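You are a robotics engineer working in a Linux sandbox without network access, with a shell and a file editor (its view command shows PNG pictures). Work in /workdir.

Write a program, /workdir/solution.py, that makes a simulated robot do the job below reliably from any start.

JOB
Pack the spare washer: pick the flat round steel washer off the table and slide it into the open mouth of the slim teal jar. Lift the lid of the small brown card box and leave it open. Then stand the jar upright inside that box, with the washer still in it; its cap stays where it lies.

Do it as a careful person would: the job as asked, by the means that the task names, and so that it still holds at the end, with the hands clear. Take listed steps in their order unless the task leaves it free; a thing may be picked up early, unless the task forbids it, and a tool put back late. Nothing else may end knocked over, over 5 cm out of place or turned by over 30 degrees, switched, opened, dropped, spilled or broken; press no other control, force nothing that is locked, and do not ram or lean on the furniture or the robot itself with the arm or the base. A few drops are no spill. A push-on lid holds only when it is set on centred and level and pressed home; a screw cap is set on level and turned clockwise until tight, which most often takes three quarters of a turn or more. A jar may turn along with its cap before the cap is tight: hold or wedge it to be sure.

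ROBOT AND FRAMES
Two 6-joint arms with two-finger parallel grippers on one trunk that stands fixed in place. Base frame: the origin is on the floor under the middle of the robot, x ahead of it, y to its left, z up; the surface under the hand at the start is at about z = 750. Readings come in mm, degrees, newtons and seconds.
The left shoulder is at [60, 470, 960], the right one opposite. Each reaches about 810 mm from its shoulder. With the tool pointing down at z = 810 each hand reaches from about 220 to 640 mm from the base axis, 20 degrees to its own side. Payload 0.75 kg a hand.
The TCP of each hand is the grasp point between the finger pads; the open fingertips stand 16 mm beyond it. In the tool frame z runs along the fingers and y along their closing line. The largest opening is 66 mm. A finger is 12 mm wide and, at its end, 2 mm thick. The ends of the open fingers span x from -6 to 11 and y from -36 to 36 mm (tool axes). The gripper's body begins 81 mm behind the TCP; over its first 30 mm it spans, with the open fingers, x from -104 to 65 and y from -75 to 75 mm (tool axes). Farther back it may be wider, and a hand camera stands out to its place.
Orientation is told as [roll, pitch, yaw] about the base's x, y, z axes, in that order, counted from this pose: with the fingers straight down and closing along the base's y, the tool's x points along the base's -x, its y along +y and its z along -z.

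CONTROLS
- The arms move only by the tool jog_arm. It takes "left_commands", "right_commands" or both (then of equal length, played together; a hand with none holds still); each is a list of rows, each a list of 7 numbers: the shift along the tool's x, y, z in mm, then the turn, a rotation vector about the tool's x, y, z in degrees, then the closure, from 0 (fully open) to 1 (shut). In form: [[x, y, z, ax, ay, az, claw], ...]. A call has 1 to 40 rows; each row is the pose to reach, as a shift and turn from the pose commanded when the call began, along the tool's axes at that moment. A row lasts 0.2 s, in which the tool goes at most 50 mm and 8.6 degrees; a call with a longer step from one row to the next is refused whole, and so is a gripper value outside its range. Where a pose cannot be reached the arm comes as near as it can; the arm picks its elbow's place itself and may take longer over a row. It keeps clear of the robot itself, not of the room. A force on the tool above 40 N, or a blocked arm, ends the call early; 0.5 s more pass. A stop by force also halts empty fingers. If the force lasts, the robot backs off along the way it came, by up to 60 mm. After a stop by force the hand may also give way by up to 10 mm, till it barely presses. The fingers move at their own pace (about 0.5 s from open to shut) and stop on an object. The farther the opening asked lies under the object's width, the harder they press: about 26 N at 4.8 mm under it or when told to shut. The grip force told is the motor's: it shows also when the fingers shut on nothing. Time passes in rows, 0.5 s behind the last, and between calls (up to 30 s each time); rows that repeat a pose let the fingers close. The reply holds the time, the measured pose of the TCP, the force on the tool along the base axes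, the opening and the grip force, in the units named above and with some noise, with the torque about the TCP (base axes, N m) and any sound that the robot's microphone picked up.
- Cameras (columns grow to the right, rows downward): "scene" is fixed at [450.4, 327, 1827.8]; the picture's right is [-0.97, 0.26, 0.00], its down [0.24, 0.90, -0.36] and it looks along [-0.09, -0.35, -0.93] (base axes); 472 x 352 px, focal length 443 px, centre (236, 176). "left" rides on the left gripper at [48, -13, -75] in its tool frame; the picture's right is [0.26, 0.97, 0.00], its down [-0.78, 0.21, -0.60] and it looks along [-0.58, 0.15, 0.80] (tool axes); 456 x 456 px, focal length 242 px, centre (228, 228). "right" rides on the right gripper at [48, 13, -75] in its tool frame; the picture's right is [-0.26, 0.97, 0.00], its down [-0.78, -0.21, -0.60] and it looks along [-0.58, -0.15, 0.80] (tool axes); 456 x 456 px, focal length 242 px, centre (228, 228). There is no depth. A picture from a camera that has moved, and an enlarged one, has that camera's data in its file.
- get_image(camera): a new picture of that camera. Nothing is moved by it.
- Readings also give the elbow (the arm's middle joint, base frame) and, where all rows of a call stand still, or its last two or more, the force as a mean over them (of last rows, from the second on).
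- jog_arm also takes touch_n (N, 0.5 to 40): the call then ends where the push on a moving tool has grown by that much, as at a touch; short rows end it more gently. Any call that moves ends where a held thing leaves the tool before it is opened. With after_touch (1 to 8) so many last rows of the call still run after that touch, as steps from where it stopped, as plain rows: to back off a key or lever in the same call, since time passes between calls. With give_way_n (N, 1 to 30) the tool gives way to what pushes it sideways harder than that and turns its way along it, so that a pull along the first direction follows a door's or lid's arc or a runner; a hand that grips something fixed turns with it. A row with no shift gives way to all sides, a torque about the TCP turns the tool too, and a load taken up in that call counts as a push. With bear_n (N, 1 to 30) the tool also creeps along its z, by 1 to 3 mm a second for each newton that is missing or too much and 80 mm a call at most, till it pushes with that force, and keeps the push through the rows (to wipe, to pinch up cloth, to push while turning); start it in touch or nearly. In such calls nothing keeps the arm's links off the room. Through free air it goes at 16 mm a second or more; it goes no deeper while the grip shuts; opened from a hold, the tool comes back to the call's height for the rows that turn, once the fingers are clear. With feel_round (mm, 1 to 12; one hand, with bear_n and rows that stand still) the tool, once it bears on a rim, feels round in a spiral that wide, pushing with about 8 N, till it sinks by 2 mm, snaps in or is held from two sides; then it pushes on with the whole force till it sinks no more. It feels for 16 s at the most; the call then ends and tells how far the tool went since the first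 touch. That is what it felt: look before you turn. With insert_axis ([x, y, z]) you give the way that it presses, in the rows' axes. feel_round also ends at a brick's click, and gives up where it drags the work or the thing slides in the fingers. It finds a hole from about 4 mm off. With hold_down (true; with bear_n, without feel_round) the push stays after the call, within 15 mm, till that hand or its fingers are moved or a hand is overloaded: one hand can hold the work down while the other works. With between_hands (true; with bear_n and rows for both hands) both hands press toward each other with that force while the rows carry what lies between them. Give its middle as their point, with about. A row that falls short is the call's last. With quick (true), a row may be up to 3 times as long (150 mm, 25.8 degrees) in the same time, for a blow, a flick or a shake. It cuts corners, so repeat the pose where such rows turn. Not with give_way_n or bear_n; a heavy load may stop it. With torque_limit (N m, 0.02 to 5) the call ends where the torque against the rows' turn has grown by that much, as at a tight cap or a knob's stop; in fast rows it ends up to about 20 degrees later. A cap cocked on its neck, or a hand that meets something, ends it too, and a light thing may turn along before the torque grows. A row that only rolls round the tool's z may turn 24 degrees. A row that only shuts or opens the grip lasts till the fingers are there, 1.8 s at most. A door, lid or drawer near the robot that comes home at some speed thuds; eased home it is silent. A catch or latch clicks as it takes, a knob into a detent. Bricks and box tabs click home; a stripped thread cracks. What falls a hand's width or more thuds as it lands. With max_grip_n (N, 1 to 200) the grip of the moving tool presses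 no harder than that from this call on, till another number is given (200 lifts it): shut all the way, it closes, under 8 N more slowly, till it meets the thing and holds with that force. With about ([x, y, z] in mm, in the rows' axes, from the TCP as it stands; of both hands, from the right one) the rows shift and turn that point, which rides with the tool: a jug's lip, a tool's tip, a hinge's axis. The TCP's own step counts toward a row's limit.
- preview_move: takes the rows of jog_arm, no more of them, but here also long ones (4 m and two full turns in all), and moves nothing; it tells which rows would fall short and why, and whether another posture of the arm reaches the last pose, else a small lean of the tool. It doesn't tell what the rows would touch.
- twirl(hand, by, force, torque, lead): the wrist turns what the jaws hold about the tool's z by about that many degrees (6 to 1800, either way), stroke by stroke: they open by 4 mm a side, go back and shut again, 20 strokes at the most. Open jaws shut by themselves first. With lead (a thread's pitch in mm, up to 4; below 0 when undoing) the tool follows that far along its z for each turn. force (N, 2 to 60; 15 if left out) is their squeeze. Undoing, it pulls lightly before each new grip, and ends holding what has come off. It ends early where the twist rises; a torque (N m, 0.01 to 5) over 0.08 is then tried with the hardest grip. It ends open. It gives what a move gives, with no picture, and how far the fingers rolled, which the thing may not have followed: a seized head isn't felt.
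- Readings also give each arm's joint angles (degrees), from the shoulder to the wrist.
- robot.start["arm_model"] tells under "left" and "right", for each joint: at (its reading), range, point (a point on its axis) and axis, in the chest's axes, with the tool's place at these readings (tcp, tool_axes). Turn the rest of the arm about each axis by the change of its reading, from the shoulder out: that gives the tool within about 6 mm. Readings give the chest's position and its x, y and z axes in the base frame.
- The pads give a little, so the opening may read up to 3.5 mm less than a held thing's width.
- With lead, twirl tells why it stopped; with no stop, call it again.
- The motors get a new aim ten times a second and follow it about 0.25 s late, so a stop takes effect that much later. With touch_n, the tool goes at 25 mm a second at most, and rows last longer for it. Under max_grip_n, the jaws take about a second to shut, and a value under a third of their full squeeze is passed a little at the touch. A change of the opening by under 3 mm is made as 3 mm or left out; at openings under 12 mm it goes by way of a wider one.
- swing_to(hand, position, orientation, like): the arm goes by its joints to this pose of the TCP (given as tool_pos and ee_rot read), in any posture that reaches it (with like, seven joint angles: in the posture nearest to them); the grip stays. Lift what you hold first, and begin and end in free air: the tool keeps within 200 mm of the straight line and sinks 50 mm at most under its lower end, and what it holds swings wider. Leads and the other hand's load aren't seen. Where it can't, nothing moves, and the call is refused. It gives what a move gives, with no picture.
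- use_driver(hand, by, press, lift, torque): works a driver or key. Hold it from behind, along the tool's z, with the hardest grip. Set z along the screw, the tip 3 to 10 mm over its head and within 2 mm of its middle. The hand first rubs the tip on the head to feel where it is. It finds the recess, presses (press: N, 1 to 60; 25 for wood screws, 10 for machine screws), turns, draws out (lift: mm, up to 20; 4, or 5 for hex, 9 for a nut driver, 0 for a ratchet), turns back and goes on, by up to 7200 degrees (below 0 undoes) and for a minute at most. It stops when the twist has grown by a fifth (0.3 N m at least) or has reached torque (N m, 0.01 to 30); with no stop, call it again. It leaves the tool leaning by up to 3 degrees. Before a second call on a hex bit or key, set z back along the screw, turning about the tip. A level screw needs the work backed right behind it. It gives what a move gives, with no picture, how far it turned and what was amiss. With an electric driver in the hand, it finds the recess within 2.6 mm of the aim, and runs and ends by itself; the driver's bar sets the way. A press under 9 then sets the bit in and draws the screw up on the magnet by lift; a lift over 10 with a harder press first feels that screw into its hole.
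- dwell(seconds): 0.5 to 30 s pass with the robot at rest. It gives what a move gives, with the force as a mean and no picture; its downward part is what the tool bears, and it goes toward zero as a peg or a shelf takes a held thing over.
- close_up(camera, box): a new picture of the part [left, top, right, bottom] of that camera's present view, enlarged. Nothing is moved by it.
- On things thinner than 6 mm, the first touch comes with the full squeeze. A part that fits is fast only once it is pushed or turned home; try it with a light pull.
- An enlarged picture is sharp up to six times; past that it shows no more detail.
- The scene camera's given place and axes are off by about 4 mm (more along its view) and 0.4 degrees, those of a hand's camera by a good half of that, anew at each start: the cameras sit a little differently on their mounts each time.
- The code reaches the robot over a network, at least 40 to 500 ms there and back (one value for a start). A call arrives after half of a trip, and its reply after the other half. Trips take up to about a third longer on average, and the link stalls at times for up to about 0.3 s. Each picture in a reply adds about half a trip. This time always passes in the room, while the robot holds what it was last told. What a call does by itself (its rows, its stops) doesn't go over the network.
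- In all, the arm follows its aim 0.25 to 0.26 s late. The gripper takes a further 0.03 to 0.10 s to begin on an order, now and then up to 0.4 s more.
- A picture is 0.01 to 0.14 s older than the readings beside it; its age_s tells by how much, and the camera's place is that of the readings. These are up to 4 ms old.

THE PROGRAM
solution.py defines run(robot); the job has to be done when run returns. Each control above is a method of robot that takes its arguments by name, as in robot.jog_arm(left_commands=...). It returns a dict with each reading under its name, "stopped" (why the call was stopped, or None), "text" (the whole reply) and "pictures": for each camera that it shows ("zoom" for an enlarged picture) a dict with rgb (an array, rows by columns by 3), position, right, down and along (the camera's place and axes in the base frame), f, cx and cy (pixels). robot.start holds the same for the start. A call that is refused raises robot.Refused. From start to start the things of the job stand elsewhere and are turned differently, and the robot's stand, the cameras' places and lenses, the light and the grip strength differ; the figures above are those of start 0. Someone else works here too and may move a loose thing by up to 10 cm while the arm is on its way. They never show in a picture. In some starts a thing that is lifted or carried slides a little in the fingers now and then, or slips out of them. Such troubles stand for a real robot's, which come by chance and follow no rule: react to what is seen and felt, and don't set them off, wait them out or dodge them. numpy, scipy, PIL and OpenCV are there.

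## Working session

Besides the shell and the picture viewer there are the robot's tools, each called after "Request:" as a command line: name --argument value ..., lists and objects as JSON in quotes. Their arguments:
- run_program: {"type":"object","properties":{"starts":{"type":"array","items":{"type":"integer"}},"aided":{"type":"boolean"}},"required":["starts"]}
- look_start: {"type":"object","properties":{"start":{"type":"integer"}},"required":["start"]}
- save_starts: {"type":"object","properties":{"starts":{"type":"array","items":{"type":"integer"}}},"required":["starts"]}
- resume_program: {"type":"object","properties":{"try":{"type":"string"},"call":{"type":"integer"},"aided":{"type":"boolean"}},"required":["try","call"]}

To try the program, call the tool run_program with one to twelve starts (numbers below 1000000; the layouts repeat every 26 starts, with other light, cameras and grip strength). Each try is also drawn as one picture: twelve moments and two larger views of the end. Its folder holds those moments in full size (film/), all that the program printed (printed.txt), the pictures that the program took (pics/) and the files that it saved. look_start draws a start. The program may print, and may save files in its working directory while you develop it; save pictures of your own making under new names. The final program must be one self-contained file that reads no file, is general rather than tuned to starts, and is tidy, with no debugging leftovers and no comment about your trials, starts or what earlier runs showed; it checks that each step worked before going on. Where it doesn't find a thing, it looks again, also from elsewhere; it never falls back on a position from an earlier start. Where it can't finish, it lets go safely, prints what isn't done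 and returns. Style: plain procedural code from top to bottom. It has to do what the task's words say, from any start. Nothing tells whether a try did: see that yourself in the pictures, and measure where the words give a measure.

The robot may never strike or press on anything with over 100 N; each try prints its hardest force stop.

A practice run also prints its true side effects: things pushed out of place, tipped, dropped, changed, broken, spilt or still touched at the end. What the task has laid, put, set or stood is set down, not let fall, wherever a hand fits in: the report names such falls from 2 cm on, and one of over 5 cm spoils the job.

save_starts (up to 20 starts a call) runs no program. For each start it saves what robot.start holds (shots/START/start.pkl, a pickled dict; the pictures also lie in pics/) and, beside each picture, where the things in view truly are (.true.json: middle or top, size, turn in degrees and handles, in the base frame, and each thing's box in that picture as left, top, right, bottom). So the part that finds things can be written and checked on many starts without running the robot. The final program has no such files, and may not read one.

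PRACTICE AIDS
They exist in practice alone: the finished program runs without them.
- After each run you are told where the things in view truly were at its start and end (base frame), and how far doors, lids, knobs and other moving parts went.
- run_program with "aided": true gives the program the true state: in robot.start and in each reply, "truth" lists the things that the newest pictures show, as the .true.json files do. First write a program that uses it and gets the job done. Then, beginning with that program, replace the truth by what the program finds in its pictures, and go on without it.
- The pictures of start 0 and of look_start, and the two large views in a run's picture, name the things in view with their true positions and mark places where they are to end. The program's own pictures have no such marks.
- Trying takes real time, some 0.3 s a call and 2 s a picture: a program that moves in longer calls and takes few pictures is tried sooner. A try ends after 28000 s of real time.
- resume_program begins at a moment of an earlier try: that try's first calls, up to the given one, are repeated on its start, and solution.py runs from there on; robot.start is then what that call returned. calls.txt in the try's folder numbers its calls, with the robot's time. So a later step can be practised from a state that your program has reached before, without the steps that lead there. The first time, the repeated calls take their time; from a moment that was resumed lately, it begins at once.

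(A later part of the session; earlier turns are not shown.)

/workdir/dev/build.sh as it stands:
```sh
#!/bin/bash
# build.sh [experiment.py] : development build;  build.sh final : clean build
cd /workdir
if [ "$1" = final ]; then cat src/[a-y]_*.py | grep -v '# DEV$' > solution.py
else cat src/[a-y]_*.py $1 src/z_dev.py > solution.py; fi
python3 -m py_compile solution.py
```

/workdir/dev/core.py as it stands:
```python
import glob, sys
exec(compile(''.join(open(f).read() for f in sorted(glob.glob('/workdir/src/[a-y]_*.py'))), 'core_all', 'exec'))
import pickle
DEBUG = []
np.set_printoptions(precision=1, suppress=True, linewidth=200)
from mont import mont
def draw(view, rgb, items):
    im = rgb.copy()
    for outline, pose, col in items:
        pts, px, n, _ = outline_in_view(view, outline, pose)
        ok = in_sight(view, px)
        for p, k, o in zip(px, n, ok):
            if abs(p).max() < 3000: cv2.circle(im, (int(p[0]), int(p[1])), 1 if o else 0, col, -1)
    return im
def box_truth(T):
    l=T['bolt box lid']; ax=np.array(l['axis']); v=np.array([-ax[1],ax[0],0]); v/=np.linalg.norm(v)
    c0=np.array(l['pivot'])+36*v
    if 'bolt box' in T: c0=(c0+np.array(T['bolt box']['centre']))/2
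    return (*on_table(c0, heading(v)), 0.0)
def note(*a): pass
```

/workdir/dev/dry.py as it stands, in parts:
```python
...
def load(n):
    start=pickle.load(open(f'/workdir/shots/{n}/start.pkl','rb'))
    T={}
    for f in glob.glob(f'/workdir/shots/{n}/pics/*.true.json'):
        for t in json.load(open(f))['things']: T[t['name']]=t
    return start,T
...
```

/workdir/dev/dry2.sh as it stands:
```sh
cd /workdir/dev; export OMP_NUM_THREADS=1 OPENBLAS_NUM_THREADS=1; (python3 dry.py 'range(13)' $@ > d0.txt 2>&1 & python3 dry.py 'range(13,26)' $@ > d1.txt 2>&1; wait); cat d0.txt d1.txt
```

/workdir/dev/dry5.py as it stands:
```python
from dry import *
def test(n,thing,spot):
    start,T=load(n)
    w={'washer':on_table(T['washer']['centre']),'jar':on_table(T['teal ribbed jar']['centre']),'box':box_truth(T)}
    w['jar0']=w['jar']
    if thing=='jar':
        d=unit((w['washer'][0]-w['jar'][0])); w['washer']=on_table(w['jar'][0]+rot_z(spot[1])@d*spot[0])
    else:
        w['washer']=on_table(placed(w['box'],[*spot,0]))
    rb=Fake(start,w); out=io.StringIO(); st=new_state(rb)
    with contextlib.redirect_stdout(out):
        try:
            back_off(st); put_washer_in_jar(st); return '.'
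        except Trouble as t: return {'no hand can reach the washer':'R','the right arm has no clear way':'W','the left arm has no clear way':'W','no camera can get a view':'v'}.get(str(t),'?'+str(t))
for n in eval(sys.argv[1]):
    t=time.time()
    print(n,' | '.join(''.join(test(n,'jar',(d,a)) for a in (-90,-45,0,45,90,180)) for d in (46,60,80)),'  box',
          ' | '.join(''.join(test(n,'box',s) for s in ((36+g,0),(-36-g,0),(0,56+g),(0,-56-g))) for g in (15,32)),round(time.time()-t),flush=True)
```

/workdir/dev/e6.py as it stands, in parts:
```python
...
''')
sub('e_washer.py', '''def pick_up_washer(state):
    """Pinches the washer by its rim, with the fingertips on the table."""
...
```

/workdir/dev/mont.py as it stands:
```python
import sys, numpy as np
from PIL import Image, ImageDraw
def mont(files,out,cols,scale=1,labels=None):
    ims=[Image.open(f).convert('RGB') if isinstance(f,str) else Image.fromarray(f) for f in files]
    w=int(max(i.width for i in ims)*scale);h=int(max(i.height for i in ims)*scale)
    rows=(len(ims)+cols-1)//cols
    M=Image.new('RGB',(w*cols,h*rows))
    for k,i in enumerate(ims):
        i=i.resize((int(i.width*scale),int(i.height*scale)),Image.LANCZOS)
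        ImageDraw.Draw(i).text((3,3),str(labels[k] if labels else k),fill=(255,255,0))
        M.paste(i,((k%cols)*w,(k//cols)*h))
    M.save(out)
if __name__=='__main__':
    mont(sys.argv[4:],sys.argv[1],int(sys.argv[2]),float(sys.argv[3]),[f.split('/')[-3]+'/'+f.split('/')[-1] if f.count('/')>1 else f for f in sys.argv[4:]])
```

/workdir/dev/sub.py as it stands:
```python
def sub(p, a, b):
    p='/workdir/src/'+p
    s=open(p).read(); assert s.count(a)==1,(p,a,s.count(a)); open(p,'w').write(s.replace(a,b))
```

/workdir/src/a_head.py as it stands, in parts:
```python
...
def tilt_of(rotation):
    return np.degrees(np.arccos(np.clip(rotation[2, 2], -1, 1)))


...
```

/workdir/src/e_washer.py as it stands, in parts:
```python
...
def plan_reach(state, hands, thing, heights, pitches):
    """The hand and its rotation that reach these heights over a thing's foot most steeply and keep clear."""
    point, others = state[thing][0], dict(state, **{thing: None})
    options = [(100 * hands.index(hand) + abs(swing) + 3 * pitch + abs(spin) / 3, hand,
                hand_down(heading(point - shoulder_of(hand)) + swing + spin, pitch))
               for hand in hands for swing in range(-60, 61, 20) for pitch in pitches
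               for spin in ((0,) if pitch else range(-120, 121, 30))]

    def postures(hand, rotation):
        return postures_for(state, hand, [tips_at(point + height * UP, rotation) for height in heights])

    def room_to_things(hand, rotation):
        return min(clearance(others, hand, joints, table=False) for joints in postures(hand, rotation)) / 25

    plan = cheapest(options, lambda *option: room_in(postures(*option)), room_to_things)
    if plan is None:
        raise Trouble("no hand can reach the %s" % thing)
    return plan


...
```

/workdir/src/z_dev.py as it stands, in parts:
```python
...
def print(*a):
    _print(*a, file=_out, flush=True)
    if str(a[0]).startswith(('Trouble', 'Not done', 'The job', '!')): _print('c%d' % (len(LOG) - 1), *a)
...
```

```bash
cd /workdir/dev; export OMP_NUM_THREADS=1 OPENBLAS_NUM_THREADS=1
python3 - <<'EOF'
from sub import sub
sub('e_washer.py','for swing in range(-60, 61, 20)','for swing in range(-120, 121, 20)')
EOF
timeout 550 python3 dry5.py '[0,1,2,4,7,8,9,11,14,17,19,22]'
```

```text
0 WW.RR. | ...... | ......   box RRRR | .RRR 11
1 W..RR. | ...R.. | ...R..   box RRRR | .RR. 11
2 WW.RR. | ...RR. | ....R.   box R.R. | .... 13
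4 R..R.. | ...... | ......   box R.R. | R... 16
7 W..RR. | ...RR. | ....R.   box RRRR | .RRR 12
8 WWR..R | .....R | .....R   box RRRR | R..R 13
9 WW.RR. | ....R. | ....R.   box RR.R | ...R 11
11 WW.RRR | ...RRR | ....RR   box RRRR | R... 12
14 .W...R | .....R | .....R   box R..R | R... 14
17 W...RR | ....R. | ......   box RR.R | .R.R 10
19 WW.RR. | ....R. | ....R.   box RR.. | RR.. 17
22 W..RR. | ...RR. | ...RR.   box RR.. | .R.. 17
```

```bash
cd /workdir/dev; export OMP_NUM_THREADS=1 OPENBLAS_NUM_THREADS=1
cat > slips2.py <<'EOF'
from core import *
np.set_printoptions(precision=0,suppress=True)
for f in sorted(glob.glob('/workdir/runs/0[23]*/log.pkl')):
    if '036_' in f or '035_' in f: continue
    L=pickle.load(open(f,'rb'))['log']
    for i,(n,kw,r) in enumerate(L):
        s=r.get('stopped') or ''
        if 'left the tool' in s:
            h='left' if '(left' in s else 'right'
            J=[j for j in range(i) if h+'_opening' in L[j][2]]
            if L[J[-1]][2][h+'_opening']>40: continue
            R=Rotation.from_euler('xyz',r[h+'_ee_rot'],degrees=True).as_matrix()
            k=max(j for j in J if L[j][2][h+'_opening']>30)
            R0=Rotation.from_euler('xyz',L[k][2][h+'_ee_rot'],degrees=True).as_matrix()
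            w=[t for _,_,rr in L[i+3:i+14] for t in rr.get('truth') or [] if t['name']=='washer']
            j=[t for _,_,rr in L[:i] for t in rr.get('truth') or [] if t['name']=='teal ribbed jar']
            p=np.array(r[h+'_tool_pos']); 
            if not j: continue
            print(f.split('/')[-2],'height %.0f'%(p[2]-766),'tilt %.0f'%tilt_of(R@R0.T), 'hand-jar %.0f'%np.linalg.norm((p-j[-1]['centre'])[:2]), 'went', w and round(np.linalg.norm((np.array(w[0]['centre'])-p)[:2])), 'to jar', w and round(np.linalg.norm((np.array(w[0]['centre'])-j[-1]['centre'])[:2])))
EOF
python3 slips2.py; bash dry2.sh | cut -c1-100 > new.txt; cp ../src/e_washer.py /tmp/e_new.py; cp ../src_bak6/e_washer.py ../src/e_washer.py; bash dry2.sh | cut -c1-100 > old.txt; cp /tmp/e_new.py ../src/e_washer.py; diff <(sed 's/cpu.*//' old.txt) <(sed 's/cpu.*//' new.txt) && echo "plans unchanged"
```

```text
022_start67 height 187 tilt 17 hand-jar 182 went 24 to jar 205
030_start58 height 109 tilt 12 hand-jar 281 went 13 to jar 284
030_start58 height 211 tilt 27 hand-jar 96 went 9 to jar 105
030_start58 height 258 tilt 23 hand-jar 101 went 25 to jar 77
030_start58 height 337 tilt 24 hand-jar 385 went 43 to jar 347
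031_start67 height 252 tilt 21 hand-jar 6 went 14 to jar 13
031_start73 height 30 tilt 1 hand-jar 180 went 7 to jar 184
031_start73 height 191 tilt 20 hand-jar 6 went 12 to jar 16
031_start78 height 196 tilt 35 hand-jar 179 went 12 to jar 178
031_start78 height 269 tilt 56 hand-jar 14 went 852 to jar 865
032_start87 height 247 tilt 60 hand-jar 15 went 21 to jar 17
033_start97 height 286 tilt 24 hand-jar 89 went 17 to jar 103
033_start97 height 110 tilt 1 hand-jar 101 went 50 to jar 118
033_start97 height 275 tilt 21 hand-jar 109 went 17 to jar 118
033_start98 height 255 tilt 12 hand-jar 398 went 11 to jar 392
033_start98 height 56 tilt 0 hand-jar 403 went 12 to jar 393
033_start98 height 275 tilt 13 hand-jar 195 went 44 to jar 234
037_start137 height 246 tilt 30 hand-jar 15 went 13 to jar 3
037_start139 height 70 tilt 0 hand-jar 290 went 25 to jar 315
037_start139 height 294 tilt 27 hand-jar 154 went 8 to jar 162
037_start139 height 269 tilt 17 hand-jar 155 went 48 to jar 107
037_start139 height 261 tilt 26 hand-jar 17 went 25 to jar 14
038_start155 height 250 tilt 30 hand-jar 7 went 9 to jar 2
plans unchanged
```

```bash
cd /workdir && dev/build.sh final && grep -n "DEV\|truth\|pickle\|open(\|note(\|true_foot\|true_box" solution.py; awk 'length>120' solution.py | wc -l; grep -n "print(" solution.py; wc -l solution.py; python3 -m pyflakes solution.py 2>&1 | head; python3 - <<'EOF'
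import ast,re
src=open('/workdir/solution.py').read()
tree=ast.parse(src)
names=[n.name for n in tree.body if isinstance(n,(ast.FunctionDef,ast.ClassDef))]
for n in tree.body:
    if isinstance(n,ast.Assign):
        for t in n.targets:
            names+= [x.id for x in ast.walk(t) if isinstance(x,ast.Name)]
print('unused:',[n for n in names if len(re.findall(r'\b'+n+r'\b',src))<2])
print('comments:'); 
for l in src.split('\n'):
    if '#' in l: print('  ',l.strip()[:120])
EOF
cp solution.py dev/final_v2.py
```

```text
0
1717:            print("Trouble:", trouble)
1732:    print("Not done: " + "; ".join(words for _, words in undone) if undone else "The job is done.")
1732 solution.py
python3.13: No module named pyflakes
unused: []
comments:
   CLUTTER_H = 120.0  # the height kept free for what stands to the left of the work area
   # The things, each in a frame at the middle of its foot.  The box's front is its +x.
   # The open +y finger in the tool frame: the corners of its outline as its camera sees it.
   # The arm: link lengths, and the ranges of waist, shoulder, elbow, forearm, wrist and roll.
   # ---------------------------------------------------------------- geometry
   # ---------------------------------------------------------------- pictures
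   # ---------------------------------------------------------------- outlines
   # An outline function takes the eye, in the thing's frame, and gives a list of edges:
   # (points, tangents, contrast).  Seen from the eye the thing lies to the left of the
   # tangents, and its colour exceeds that on the other side by the mix of maps in contrast.
   # ---------------------------------------------------------------- fitting outlines to pictures
   glare = np.clip(np.median(misses), 0, 1) if outline is washer_outline else 0  # bright steel looks a little fatter
   # ---------------------------------------------------------------- finding things anywhere in a view
   # ---------------------------------------------------------------- the arm's geometry
   # ---------------------------------------------------------------- moving an arm
   # The state is one dict: the robot, its last readings, what is known of the things, and for
   # each hand its motors' aim, its camera's mount and the error of its readings.
   # ---------------------------------------------------------------- looking
   # ---------------------------------------------------------------- searching
   # ---------------------------------------------------------------- the washer
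   # ---------------------------------------------------------------- the lid
   # ---------------------------------------------------------------- the jar
   # While the jar is held, state["held"] has the hand, the grip (the jar's pose in the tool frame), the doubt
   # about that (a covariance) and the way of its foot from where it stood to above the box.  The other hand watches.
   # ---------------------------------------------------------------- the job
```

Request:
run_program --starts '[156,157,158,159,160,161,162,163,164,165,166,167]' --aided false

```text
start 156: the program ran to its end; ended at 220 s after 125 calls; force stops 0; side effects: none; picture: runs/039_start156/film.png
truly, at the start (base frame, mm): washer middle [277.0, -200.0, 751.0], turned -108.0 degrees; teal jar top [357.0, 175.0, 754.0], turned 87.0 degrees; bolt box lid middle [658.0, 157.0, 801.0], turned to -0.0 degrees (shut 0.0, open 130.0); teal ribbed jar middle [357.0, 175.0, 847.0], turned 87.0 degrees; spares box top [662.0, 156.0, 754.0], turned -98.0 degrees
truly, at the end (base frame, mm): washer middle [662.0, 154.0, 778.0], turned -114.0 degrees; teal jar top [663.0, 152.0, 777.0], turned 102.0 degrees; bolt box lid middle [721.0, 148.0, 834.0], turned to 122.9 degrees (shut 0.0, open 130.0); teal ribbed jar middle [664.0, 152.0, 870.0], turned 102.0 degrees; spares box top [663.0, 156.0, 754.0], turned -98.0 degrees
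truly, parts that move: bolt box lid turns from 0 (shut) to 130 (open) degrees: -0 at the start, -0 to 122.9 on the way, 122.9 at the end
Trouble: the washer is not where it was seen
The job is done.

start 157: the program ran to its end; ended at 242 s after 110 calls; force stops 0; side effects: none; picture: runs/039_start157/film.png
truly, at the start (base frame, mm): washer middle [555.0, -142.0, 751.0], turned 112.0 degrees; teal jar top [450.0, 74.0, 754.0], turned -41.0 degrees; bolt box lid middle [651.0, 269.0, 801.0], turned to -0.0 degrees (shut 0.0, open 130.0); teal ribbed jar middle [450.0, 74.0, 847.0], turned -41.0 degrees
truly, at the end (base frame, mm): teal jar top [656.0, 272.0, 777.0], turned -16.0 degrees; bolt box lid middle [714.0, 270.0, 833.0], turned to 123.7 degrees (shut 0.0, open 130.0); teal ribbed jar middle [655.0, 273.0, 870.0], turned -16.0 degrees; vice jaw middle [390.0, 630.0, 820.0], slid to 0.0 (shut 0.0, open 80.0); vice screw bar middle [315.0, 630.0, 796.0], turned to 0.0 degrees (shut 0.0, open 200.0)
truly, parts that move: bolt box lid turns from 0 (shut) to 130 (open) degrees: -0 at the start, -0 to 123.7 on the way, 123.7 at the end; vice jaw slides from 0 (shut) to 80 (open) mm: 0 at the start, 0 to 0 on the way, 0 at the end; vice screw bar turns from 0 (shut) to 200 (open) degrees: 0 at the start, 0 to 0 on the way, 0 at the end
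The job is done.

start 158: the program ran to its end; ended at 232 s after 131 calls; force stops 0; side effects: none; picture: runs/039_start158/film.png
truly, at the start (base frame, mm): washer middle [400.0, -43.0, 751.0], turned -11.0 degrees; bolt box lid middle [529.0, 310.0, 801.0], turned to -0.0 degrees (shut 0.0, open 130.0); teal ribbed jar middle [377.0, 153.0, 847.0], turned -127.0 degrees; spares box top [528.0, 314.0, 754.0], turned 21.0 degrees
truly, at the end (base frame, mm): washer middle [525.0, 318.0, 777.0], turned -8.0 degrees; teal jar top [526.0, 313.0, 776.0], turned -97.0 degrees; bolt box lid middle [506.0, 368.0, 834.0], turned to 121.9 degrees (shut 0.0, open 130.0); teal ribbed jar middle [527.0, 314.0, 870.0], turned -97.0 degrees; vice jaw middle [240.0, 730.0, 820.0], slid to 0.0 (shut 0.0, open 80.0)
truly, parts that move: bolt box lid turns from 0 (shut) to 130 (open) degrees: -0 at the start, -0 to 121.9 on the way, 121.9 at the end; vice jaw slides from 0 (shut) to 80 (open) mm: 0 at the start, 0 to 0 on the way, 0 at the end
Trouble: what the right hand held has slipped out
The job is done.

start 159: the program ran to its end; ended at 243 s after 122 calls; force stops 0; side effects: none; picture: runs/039_start159/film.png
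truly, at the start (base frame, mm): washer middle [310.0, -155.0, 751.0], turned 127.0 degrees; bolt box lid middle [564.0, 327.0, 801.0], turned to -0.0 degrees (shut 0.0, open 130.0); teal ribbed jar middle [394.0, 164.0, 847.0], turned -78.0 degrees; spares box top [568.0, 328.0, 754.0], turned -70.0 degrees
truly, at the end (base frame, mm): teal jar top [570.0, 326.0, 776.0], turned -50.0 degrees; bolt box lid middle [622.0, 348.0, 834.0], turned to 121.2 degrees (shut 0.0, open 130.0); teal ribbed jar middle [570.0, 328.0, 870.0], turned -50.0 degrees
truly, parts that move: bolt box lid turns from 0 (shut) to 130 (open) degrees: -0 at the start, -0 to 121.2 on the way, 121.2 at the end
Trouble: the washer is not where it was seen
The job is done.

start 160: the program ran to its end; ended at 210 s after 109 calls; force stops 0; side effects: none; picture: runs/039_start160/film.png
truly, at the start (base frame, mm): washer middle [431.0, -151.0, 751.0], turned -139.0 degrees; teal jar top [338.0, -63.0, 754.0], turned -93.0 degrees; bolt box lid middle [476.0, 162.0, 801.0], turned to -0.0 degrees (shut 0.0, open 130.0); teal ribbed jar middle [338.0, -63.0, 847.0], turned -93.0 degrees; spares box top [474.0, 165.0, 754.0], turned 36.0 degrees; bolt box middle [474.0, 165.0, 775.0], turned 36.0 degrees
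truly, at the end (base frame, mm): washer middle [470.0, 161.0, 778.0], turned -35.0 degrees; teal jar top [469.0, 161.0, 776.0], turned -64.0 degrees; bolt box lid middle [439.0, 214.0, 833.0], turned to 124.6 degrees (shut 0.0, open 130.0); teal ribbed jar middle [468.0, 159.0, 870.0], turned -64.0 degrees; spares box top [473.0, 166.0, 754.0], turned 36.0 degrees
truly, parts that move: bolt box lid turns from 0 (shut) to 130 (open) degrees: -0 at the start, -0 to 124.6 on the way, 124.6 at the end
The job is done.

start 161: the program ran to its end; ended at 322 s after 156 calls; force stops 0; side effects: none; picture: runs/039_start161/film.png
truly, at the start (base frame, mm): washer middle [263.0, -149.0, 751.0], turned 37.0 degrees; teal jar top [361.0, 114.0, 754.0], turned -144.0 degrees; bolt box lid middle [482.0, 258.0, 801.0], turned to -0.0 degrees (shut 0.0, open 130.0); teal ribbed jar middle [361.0, 114.0, 847.0], turned -144.0 degrees; spares box top [481.0, 262.0, 754.0], turned 21.0 degrees; bolt box middle [481.0, 262.0, 775.0], turned 21.0 degrees; tumbler middle [550.0, 598.0, 796.0], turned -90.0 degrees
truly, at the end (base frame, mm): teal jar top [480.0, 264.0, 776.0], turned -117.0 degrees; bolt box lid middle [459.0, 318.0, 834.0], turned to 121.2 degrees (shut 0.0, open 130.0); teal ribbed jar middle [481.0, 264.0, 870.0], turned -117.0 degrees; spares box top [479.0, 264.0, 754.0], turned 21.0 degrees
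truly, parts that move: bolt box lid turns from 0 (shut) to 130 (open) degrees: -0 at the start, -0 to 121.2 on the way, 121.2 at the end
The job is done.

start 162: the program ran to its end; ended at 236 s after 141 calls; force stops 0; side effects: none; picture: runs/039_start162/film.png
truly, at the start (base frame, mm): washer middle [316.0, -213.0, 751.0], turned 92.0 degrees; bolt box lid middle [536.0, 255.0, 801.0], turned to -0.0 degrees (shut 0.0, open 130.0); teal ribbed jar middle [380.0, 78.0, 847.0], turned -106.0 degrees; spares box top [538.0, 251.0, 754.0], turned -154.0 degrees; bolt box middle [538.0, 251.0, 775.0], turned -154.0 degrees
truly, at the end (base frame, mm): teal jar top [536.0, 248.0, 777.0], turned -81.0 degrees; bolt box lid middle [565.0, 197.0, 833.0], turned to 123.5 degrees (shut 0.0, open 130.0); teal ribbed jar middle [538.0, 250.0, 870.0], turned -81.0 degrees; spares box top [538.0, 250.0, 754.0], turned -153.0 degrees
truly, parts that move: bolt box lid turns from 0 (shut) to 130 (open) degrees: -0 at the start, -0 to 123.5 on the way, 123.5 at the end
Trouble: what the right hand held has slipped out
The job is done.

start 163: the program ran to its end; ended at 395 s after 259 calls; force stops 0; side effects: none; picture: runs/039_start163/film.png
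truly, at the start (base frame, mm): washer middle [452.0, -290.0, 751.0], turned 132.0 degrees; teal jar top [434.0, 119.0, 754.0], turned 61.0 degrees; bolt box lid middle [597.0, 199.0, 801.0], turned to -0.0 degrees (shut 0.0, open 130.0); teal ribbed jar middle [434.0, 119.0, 847.0], turned 61.0 degrees; spares box top [597.0, 195.0, 754.0], turned -179.0 degrees
truly, at the end (base frame, mm): washer middle [514.0, 136.0, 762.0], turned -101.0 degrees; teal jar top [434.0, 119.0, 754.0], turned 61.0 degrees; bolt box lid middle [597.0, 199.0, 801.0], turned to -0.0 degrees (shut 0.0, open 130.0); teal ribbed jar middle [434.0, 119.0, 847.0], turned 61.0 degrees; spares box top [597.0, 195.0, 754.0], turned -179.0 degrees
truly, parts that move: bolt box lid turns from 0 (shut) to 130 (open) degrees: -0 at the start, -0 to -0 on the way, -0 at the end; vice jaw slides from 0 (shut) to 80 (open) mm: 0 at the start, 0 to 0 on the way, 0 at the end; vice screw bar turns from 0 (shut) to 200 (open) degrees: 0 at the start, 0 to 0 on the way, 0 at the end
Trouble: the washer is not where it was seen
Trouble: what the right hand held has slipped out
Trouble: what the right hand held has slipped out
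Trouble: the washer is nowhere to be seen
Trouble: the washer is nowhere to be seen
Trouble: the washer is nowhere to be seen
Trouble: the washer is nowhere to be seen
Trouble: the washer is nowhere to be seen
Trouble: the washer is nowhere to be seen
Not done: putting the washer into the jar; opening the box's lid; standing the jar in the box

start 164: the program ran to its end; ended at 191 s after 112 calls; force stops 1, the hardest at 49 N; side effects: none; picture: runs/039_start164/film.png
truly, at the start (base frame, mm): washer middle [264.0, -332.0, 751.0], turned -29.0 degrees; teal jar top [463.0, -74.0, 754.0], turned 155.0 degrees; bolt box lid middle [458.0, 102.0, 801.0], turned to -0.0 degrees (shut 0.0, open 130.0); teal ribbed jar middle [463.0, -74.0, 847.0], turned 155.0 degrees; spares box top [454.0, 103.0, 754.0], turned 73.0 degrees; bolt box middle [454.0, 103.0, 775.0], turned 73.0 degrees
truly, at the end (base frame, mm): washer middle [452.0, 100.0, 778.0], turned -18.0 degrees; teal jar top [449.0, 98.0, 777.0], turned 162.0 degrees; bolt box lid middle [397.0, 120.0, 835.0], turned to 119.5 degrees (shut 0.0, open 130.0); teal ribbed jar middle [451.0, 95.0, 870.0], turned 162.0 degrees; spares box top [451.0, 105.0, 754.0], turned 74.0 degrees; tumbler middle [500.0, 512.0, 796.0], turned -90.0 degrees
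truly, parts that move: bolt box lid turns from 0 (shut) to 130 (open) degrees: -0 at the start, -0 to 119.5 on the way, 119.5 at the end
The job is done.

start 165: the program ran to its end; ended at 210 s after 114 calls; force stops 0; side effects: none; picture: runs/039_start165/film.png
truly, at the start (base frame, mm): washer middle [373.0, -139.0, 751.0], turned 23.0 degrees; teal jar top [459.0, 135.0, 754.0], turned 17.0 degrees; bolt box lid middle [594.0, 374.0, 801.0], turned to -0.0 degrees (shut 0.0, open 130.0); teal ribbed jar middle [459.0, 135.0, 847.0], turned 17.0 degrees; spares box top [595.0, 370.0, 754.0], turned -158.0 degrees
truly, at the end (base frame, mm): teal jar top [600.0, 369.0, 776.0], turned 45.0 degrees; bolt box lid middle [617.0, 315.0, 834.0], turned to 120.5 degrees (shut 0.0, open 130.0); teal ribbed jar middle [601.0, 368.0, 870.0], turned 45.0 degrees
truly, parts that move: bolt box lid turns from 0 (shut) to 130 (open) degrees: -0 at the start, -0 to 120.5 on the way, 120.5 at the end
The job is done.

start 166: the program ran to its end; ended at 240 s after 124 calls; force stops 0; side effects: none; picture: runs/039_start166/film.png
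truly, at the start (base frame, mm): washer middle [476.0, -170.0, 751.0], turned 74.0 degrees; bolt box lid middle [566.0, 194.0, 801.0], turned to -0.0 degrees (shut 0.0, open 130.0); teal ribbed jar middle [327.0, 74.0, 847.0], turned 55.0 degrees; spares box top [569.0, 192.0, 754.0], turned -125.0 degrees
truly, at the end (base frame, mm): washer middle [569.0, 186.0, 778.0], turned 128.0 degrees; teal jar top [568.0, 188.0, 776.0], turned 81.0 degrees; bolt box lid middle [618.0, 158.0, 834.0], turned to 122.8 degrees (shut 0.0, open 130.0); teal ribbed jar middle [570.0, 186.0, 870.0], turned 81.0 degrees; spares box top [571.0, 191.0, 754.0], turned -125.0 degrees
truly, parts that move: bolt box lid turns from 0 (shut) to 130 (open) degrees: -0 at the start, -0 to 122.8 on the way, 122.8 at the end
The job is done.

start 167: the program ran to its end; ended at 239 s after 126 calls; force stops 0; side effects: none; picture: runs/039_start167/film.png
truly, at the start (base frame, mm): washer middle [371.0, -264.0, 751.0], turned 119.0 degrees; teal jar top [395.0, 193.0, 754.0], turned -147.0 degrees; bolt box lid middle [504.0, 324.0, 801.0], turned to -0.0 degrees (shut 0.0, open 130.0); teal ribbed jar middle [395.0, 193.0, 847.0], turned -147.0 degrees; spares box top [500.0, 323.0, 754.0], turned 103.0 degrees; bolt box middle [500.0, 323.0, 775.0], turned 103.0 degrees; tumbler middle [538.0, 650.0, 796.0], turned -90.0 degrees
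truly, at the end (base frame, mm): teal jar top [499.0, 318.0, 776.0], turned -126.0 degrees; bolt box lid middle [441.0, 310.0, 834.0], turned to 122.1 degrees (shut 0.0, open 130.0); teal ribbed jar middle [499.0, 318.0, 870.0], turned -126.0 degrees; spares box top [498.0, 323.0, 754.0], turned 103.0 degrees
truly, parts that move: bolt box lid turns from 0 (shut) to 130 (open) degrees: -0 at the start, -0 to 122.1 on the way, 122.1 at the end; vice jaw slides from 0 (shut) to 80 (open) mm: 0 at the start, 0 to 0 on the way, 0 at the end; vice screw bar turns from 0 (shut) to 200 (open) degrees: 0 at the start, 0 to 0 on the way, 0 at the end
Trouble: the jar is not where it was seen
The job is done.
```

View /workdir/runs/039_start163/film.png

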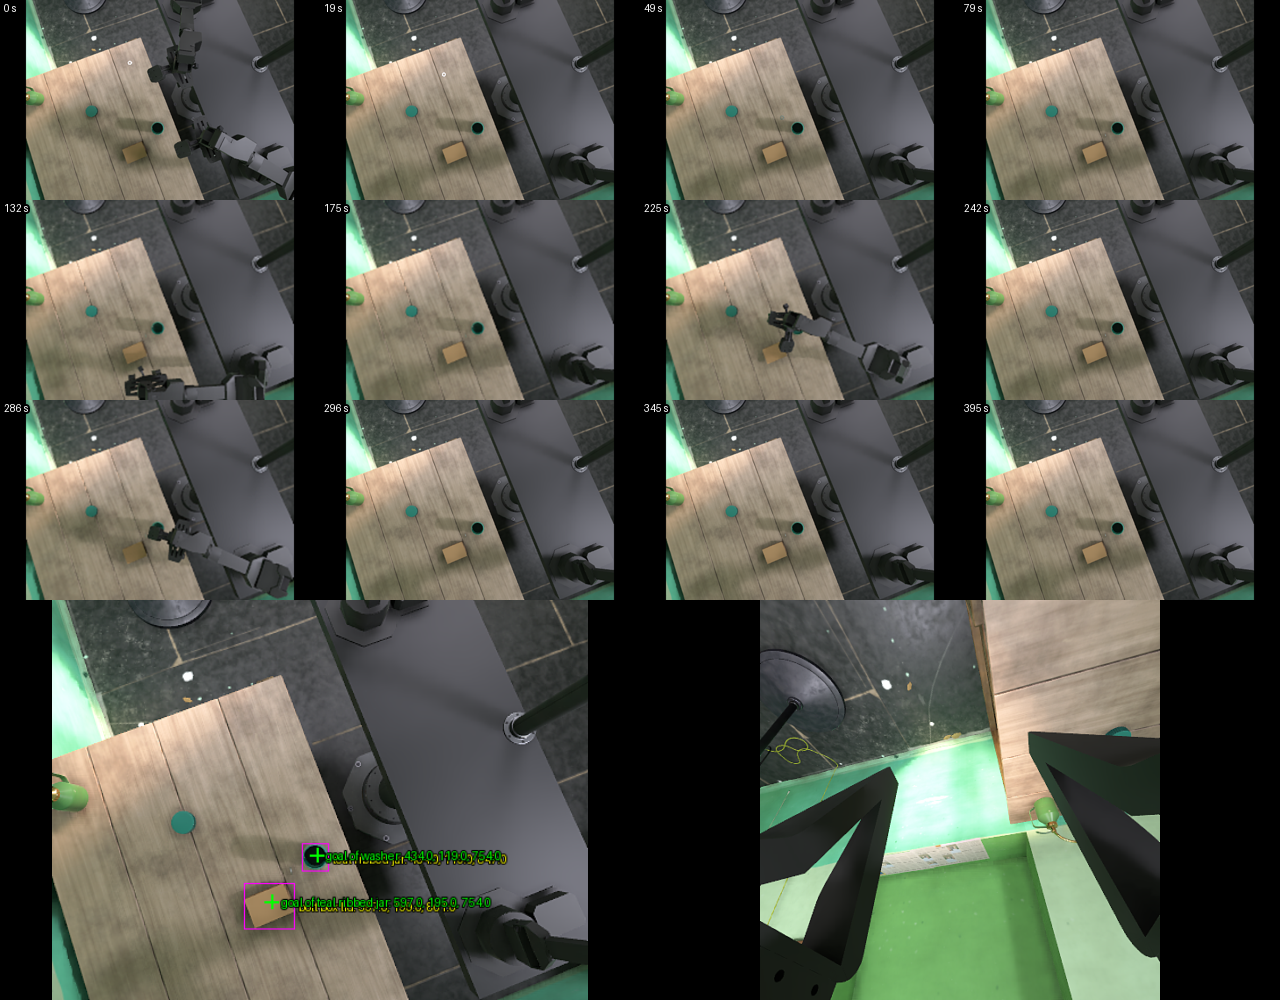

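```bash
cd /workdir/runs/039_start163 && cut -c1-150 calls.txt | sed -n 1,110p; ls pics | grep png | wc -l; ls pics | grep png | tr '\n' ' ' | cut -c1-2500
```

```text
1 0.1 s get_image
2 0.2 s get_image
3 2.6 s jog_arm
4 6.2 s jog_arm
5 6.3 s get_image
6 6.5 s close_up
7 6.7 s get_image
8 6.8 s get_image
9 7.0 s close_up
10 7.7 s get_image
11 8.1 s close_up
12 10.9 s jog_arm
13 11.0 s close_up
14 12.8 s jog_arm
15 12.9 s close_up
16 15.9 s jog_arm
17 18.9 s jog_arm
18 19.0 s get_image
19 19.2 s close_up
20 19.3 s get_image
21 19.5 s get_image
22 19.8 s close_up
23 22.9 s jog_arm
24 23.0 s close_up
25 24.8 s jog_arm
26 24.9 s close_up
27 26.7 s jog_arm
28 28.1 s jog_arm
29 28.1 s close_up
30 29.6 s jog_arm
31 30.5 s jog_arm
32 30.6 s close_up
33 32.4 s jog_arm
34 36.2 s jog_arm
35 41.5 s jog_arm
36 43.9 s jog_arm
37 48.5 s jog_arm
38 48.5 s get_image
39 48.8 s close_up
40 48.9 s get_image
41 49.1 s get_image
42 49.4 s close_up
43 54.1 s jog_arm
44 54.2 s close_up
45 55.9 s jog_arm
46 56.0 s close_up
47 58.0 s jog_arm
48 59.4 s jog_arm
49 59.4 s close_up
50 60.9 s jog_arm
51 61.8 s jog_arm
52 61.9 s close_up
53 63.7 s jog_arm
54 67.5 s jog_arm
55 71.0 s jog_arm
56 73.0 s jog_arm
57 78.1 s jog_arm
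58 78.2 s get_image
59 78.5 s close_up
60 78.6 s get_image
61 78.8 s get_image
62 79.2 s close_up
63 79.3 s get_image
64 79.8 s close_up
65 83.0 s jog_arm
66 83.1 s close_up
67 84.4 s jog_arm
68 86.5 s jog_arm
69 87.7 s jog_arm
70 87.8 s close_up
71 87.9 s close_up
72 91.4 s jog_arm
73 91.5 s get_image
74 91.9 s close_up
75 92.0 s close_up
76 97.7 s jog_arm
77 102.7 s jog_arm
78 102.8 s get_image
79 108.2 s jog_arm
80 111.9 s jog_arm
81 111.9 s get_image
82 112.3 s close_up
83 115.9 s jog_arm
84 119.3 s jog_arm
85 119.4 s get_image
86 119.8 s close_up
87 123.5 s jog_arm
88 126.0 s jog_arm
89 126.0 s get_image
90 128.8 s jog_arm
91 131.9 s jog_arm
92 131.9 s get_image
93 135.4 s jog_arm
94 135.5 s get_image
95 135.8 s close_up
96 135.9 s get_image
97 136.1 s get_image
98 136.4 s close_up
99 136.6 s close_up
100 136.7 s get_image
101 137.0 s close_up
102 140.3 s jog_arm
103 140.3 s close_up
104 141.6 s jog_arm
105 141.6 s close_up
106 141.8 s close_up
107 144.6 s jog_arm
108 144.7 s get_image
109 145.1 s close_up
110 150.1 s jog_arm
148
000_left.png 000_right.png 000_scene.png 001_left.png 002_right.png 006_scene.png 007_zoom.png 008_scene.png 009_scene.png 010_zoom.png 011_scene.png 012_zoom.png 014_zoom.png 017_zoom.png 021_scene.png 022_zoom.png 023_scene.png 024_scene.png 025_zoom.png 027_zoom.png 030_zoom.png 033_zoom.png 037_zoom.png 046_scene.png 047_zoom.png 048_scene.png 049_scene.png 050_zoom.png 053_zoom.png 055_zoom.png 059_zoom.png 062_zoom.png 071_scene.png 072_zoom.png 073_scene.png 074_scene.png 075_zoom.png 076_scene.png 077_zoom.png 079_zoom.png 084_zoom.png 085_zoom.png 088_left.png 089_zoom.png 090_zoom.png 094_left.png 098_left.png 099_zoom.png 103_left.png 104_zoom.png 108_left.png 112_left.png 114_scene.png 115_zoom.png 116_scene.png 117_scene.png 118_zoom.png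 119_zoom.png 120_scene.png 121_zoom.png 123_zoom.png 125_zoom.png 126_zoom.png 129_left.png 130_zoom.png 134_left.png 135_zoom.png 136_zoom.png 140_left.png 141_zoom.png 144_left.png 148_left.png 151_left.png 154_scene.png 155_zoom.png 156_scene.png 157_scene.png 158_zoom.png 159_zoom.png 160_scene.png 161_zoom.png 163_zoom.png 166_zoom.png 167_zoom.png 169_left.png 170_zoom.png 174_left.png 178_left.png 182_left.png 183_zoom.png 186_left.png 190_left.png 192_scene.png 193_zoom.png 194_scene.png 195_scene.png 196_zoom.png 197_scene.png 198_zoom.png 200_zoom.png 202_zoom.png 203_zoom.png 205_left.png 206_zoom.png 210_left.png 214_left.png 215_zoom.png 218_left.png 219_zoom.png 223_left.png 226_left.png 228_scene.png 229_zoom.png 230_scene.png 231_scene.png 232_zoom.png 233_scene.png 234_zoom.png 236_zoom.png 237_zoom.png 238_zoom.png 240_left.png 241_zoom.png 245_left.png 248_left.png 249_zoom.png 252_left.png 256_left.png 259_left.png 261_scene.png 262_zoom.png 263_scene.png 264_scene.png 265_zoom.png 266_scene.png 267_zoom.png 269_zoom.png 271_zoom.png 272_zoom.png 274_left.png 275_zoom.png 279_left.png 280_zoom.png 283_left.png 286_left.png 287_zoom.png 291_left.png 294_left.png 
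```

```bash
cd /workdir/runs/039_start163/pics && python3 ../../../dev/mont.py ../../../dev/m1.png 4 0.75 062_zoom.png 074_scene.png 075_zoom.png 077_zoom.png 088_left.png 089_zoom.png 090_zoom.png 094_left.png 098_left.png 099_zoom.png 103_left.png 108_left.png
```

```text
(no output)
```

View /workdir/dev/m1.png

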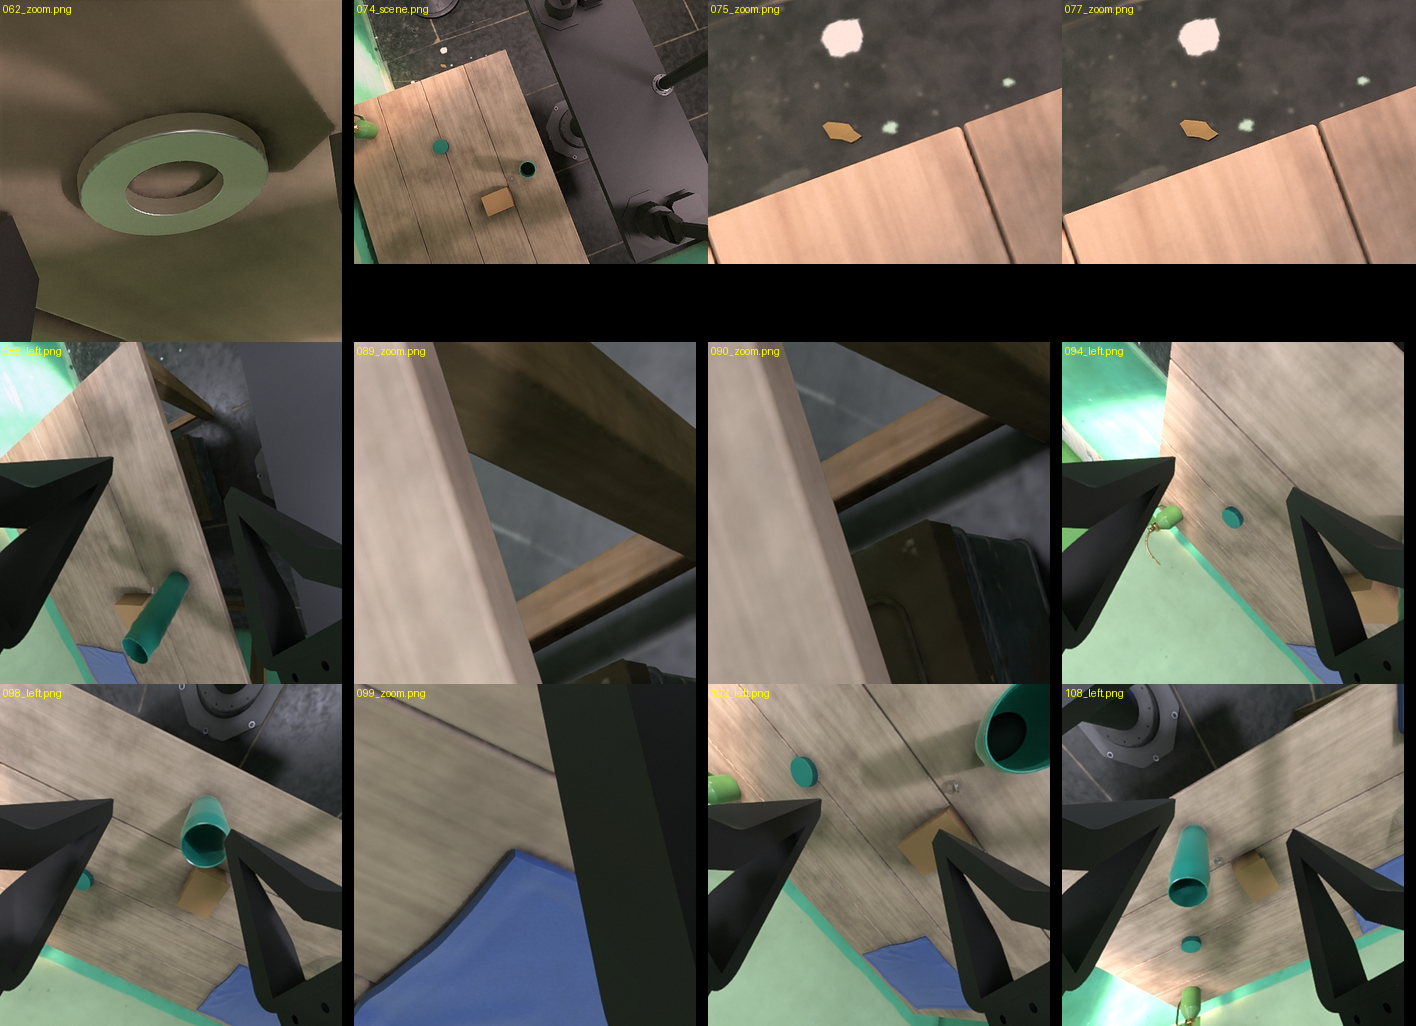

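```bash
cd /workdir && cat > solution.py <<'EOF'
import numpy as np
def run(robot):
    s = robot.start
    print(s.get('text', '')[:900])
    for k in range(5):
        r = robot.get_image(camera='scene')
        print(r.get('time_s'), [(t['name'], t.get('centre'), t.get('tilt')) for t in r.get('truth') or [] if t['name'] == 'washer'])
        r = robot.get_image(camera='right')
        print(r.get('time_s'), [t for t in r.get('truth') or [] if t['name'] == 'washer'])
        robot.dwell(seconds=0.5)
EOF
```

```text
(no output)
```

Request:
resume_program --try "runs/039_start163" --call 55 --aided true

```text
start 163: the program ran to its end; ended at 77 s after 15 calls; force stops 0; side effects: none; picture: runs/040_start163/film.png
truly, at the start (base frame, mm): washer middle [452.0, -290.0, 751.0], turned 132.0 degrees; teal jar top [434.0, 119.0, 754.0], turned 61.0 degrees; bolt box lid middle [597.0, 199.0, 801.0], turned to -0.0 degrees (shut 0.0, open 130.0); teal ribbed jar middle [434.0, 119.0, 847.0], turned 61.0 degrees; spares box top [597.0, 195.0, 754.0], turned -179.0 degrees
truly, at the end (base frame, mm): bolt box lid middle [597.0, 199.0, 801.0], turned to -0.0 degrees (shut 0.0, open 130.0); teal ribbed jar middle [434.0, 119.0, 847.0], turned 61.0 degrees; spares box top [597.0, 195.0, 754.0], turned -179.0 degrees; bolt box middle [597.0, 195.0, 775.0], turned -179.0 degrees; vice jaw middle [340.0, 680.0, 820.0], slid to 0.0 (shut 0.0, open 80.0)
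truly, parts that move: bolt box lid turns from 0 (shut) to 130 (open) degrees: -0 at the start, -0 to -0 on the way, -0 at the end; vice jaw slides from 0 (shut) to 80 (open) mm: 0 at the start, 0 to 0 on the way, 0 at the end
time_s: 71.0
left_tool_pos: [346.0, 467.0, 1172.6]
left_ee_rot: [0.4, -15.0, 0.2]
left_contact_force: [-0.9, 0.7, -1.5]
left_wrist_torque: [-0.12, -0.33, -0.03]
left_opening: 65.9
left_grip_force: 0.0
left_joint angles: [1.1, -20.1, 0.0, 90.0, -0.7, 95.2, 1.1]
left_elbow: [12.9, 471.1, 1262.1]
right_tool_pos: [436.3, 102.3, 1040.7]
right_ee_rot: [3.1, -51.0, 55.7]
right_contact_force: [-2.6, -2.3, -1.4]
right_wrist_torque: [0.26, -0.24, -0.03]
right_opening: 0.0
right_grip_force: 24.0
right_joint angles: [55.8, 37.5, 0.0, 51.6, 4.8, 40.0, -3.7]
right_elbow: [188.9, -280.1, 1161.9]
right joints allow a turn about the tool's z of: [180.0, -170.0]
chest position: [-0.1, -0.1, 960.0]
chest axes: [[1.0, 0.0, 0.0], [0.0, 1.0, 0.0], [0.0, 0.0, 1.0]]
heard: thud
stopped in row 12 (right hand): the held thing left the tool; the commanded pose is now the measured one
None []
None []
None []
None []
None []
None []
None []
None []
None []
None []
```

```bash
cd /workdir && cp dev/final_v2.py solution.py && cat > dev/verify.py <<'EOF'
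"""Per try: the look down into the jar, and the last look at box and jar."""
import sys, glob, json, os, numpy as np, cv2
runs = sys.argv[2:]
tiles = []
for r in runs:
    files = sorted(glob.glob(r + '/pics/*_zoom.png'))
    best = None
    for f in files:
        m = json.load(open(f[:-4] + '.json'))
        im = cv2.imread(f)
        if im.shape[0] != im.shape[1]: continue
        along = m.get('along') or m.get('camera', {}).get('along')
        pos = m.get('position') or m.get('camera', {}).get('position')
        b, g, rr = np.moveaxis(im.astype(float), -1, 0)
        if along[2] < -0.97 and 1060 < pos[2] < 1125 and im[140:320, 140:320].mean() < 75: best = f
    pair = []
    for f in (best, files[-1]):
        im = cv2.resize(cv2.imread(f), (230, 230)) if f else np.zeros((230, 230, 3), np.uint8)
        cv2.putText(im, r.split('start')[1] + ' ' + (os.path.basename(f)[:3] if f else ''), (4, 16), 0, .55, (0, 255, 255), 2)
        pair.append(im)
    tiles.append(np.hstack(pair))
while len(tiles) % 3: tiles.append(np.zeros_like(tiles[0]))
cv2.imwrite(sys.argv[1], np.vstack([np.hstack(tiles[i:i + 3]) for i in range(0, len(tiles), 3)]))
EOF
cat runs/039_start157/pics/012_zoom.json 2>/dev/null | head -c 600; echo; python3 dev/verify.py dev/m1.png runs/039_start*
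```

```text
(no output)
```

View /workdir/dev/m1.png

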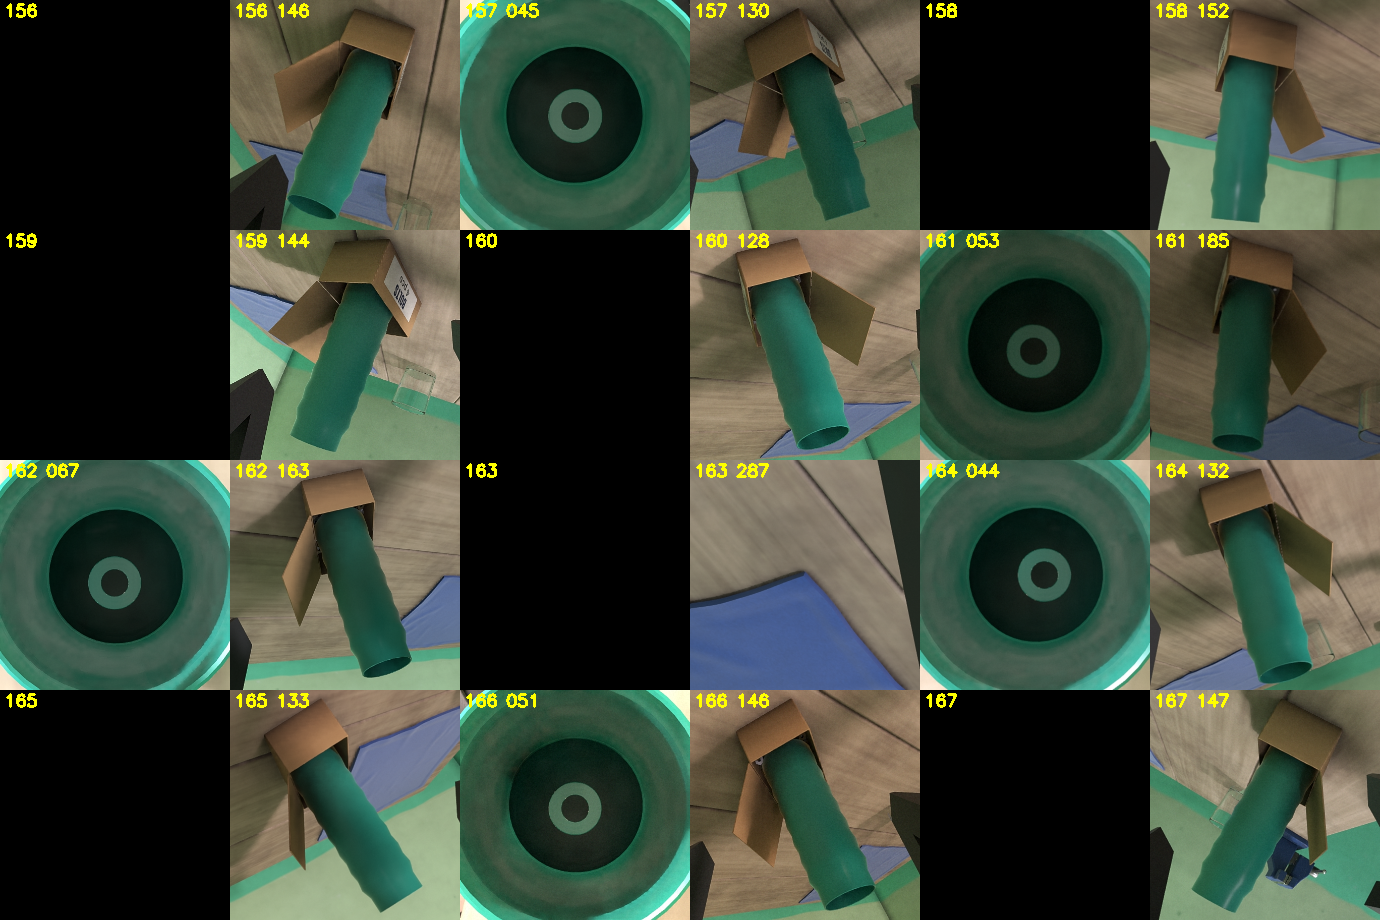

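```bash
cd /workdir && python3 - <<'EOF'
s=open('dev/verify.py').read()
s=s.replace("if along[2] < -0.97 and 1060 < pos[2] < 1125 and im[140:320, 140:320].mean() < 75: best = f",
"if 1050 < pos[2] < 1135 and m['f'] > 750 and (g > rr + 3)[100:356, 100:356].mean() > 0.8 and im[140:320, 140:320].mean() < 90: best = f")
open('dev/verify.py','w').write(s)
EOF
python3 dev/verify.py dev/m1.png runs/039_start*; cmp solution.py dev/final_v2.py && cmp solution.py runs/039_start156/solution.py && echo identical
```

```text
identical
```

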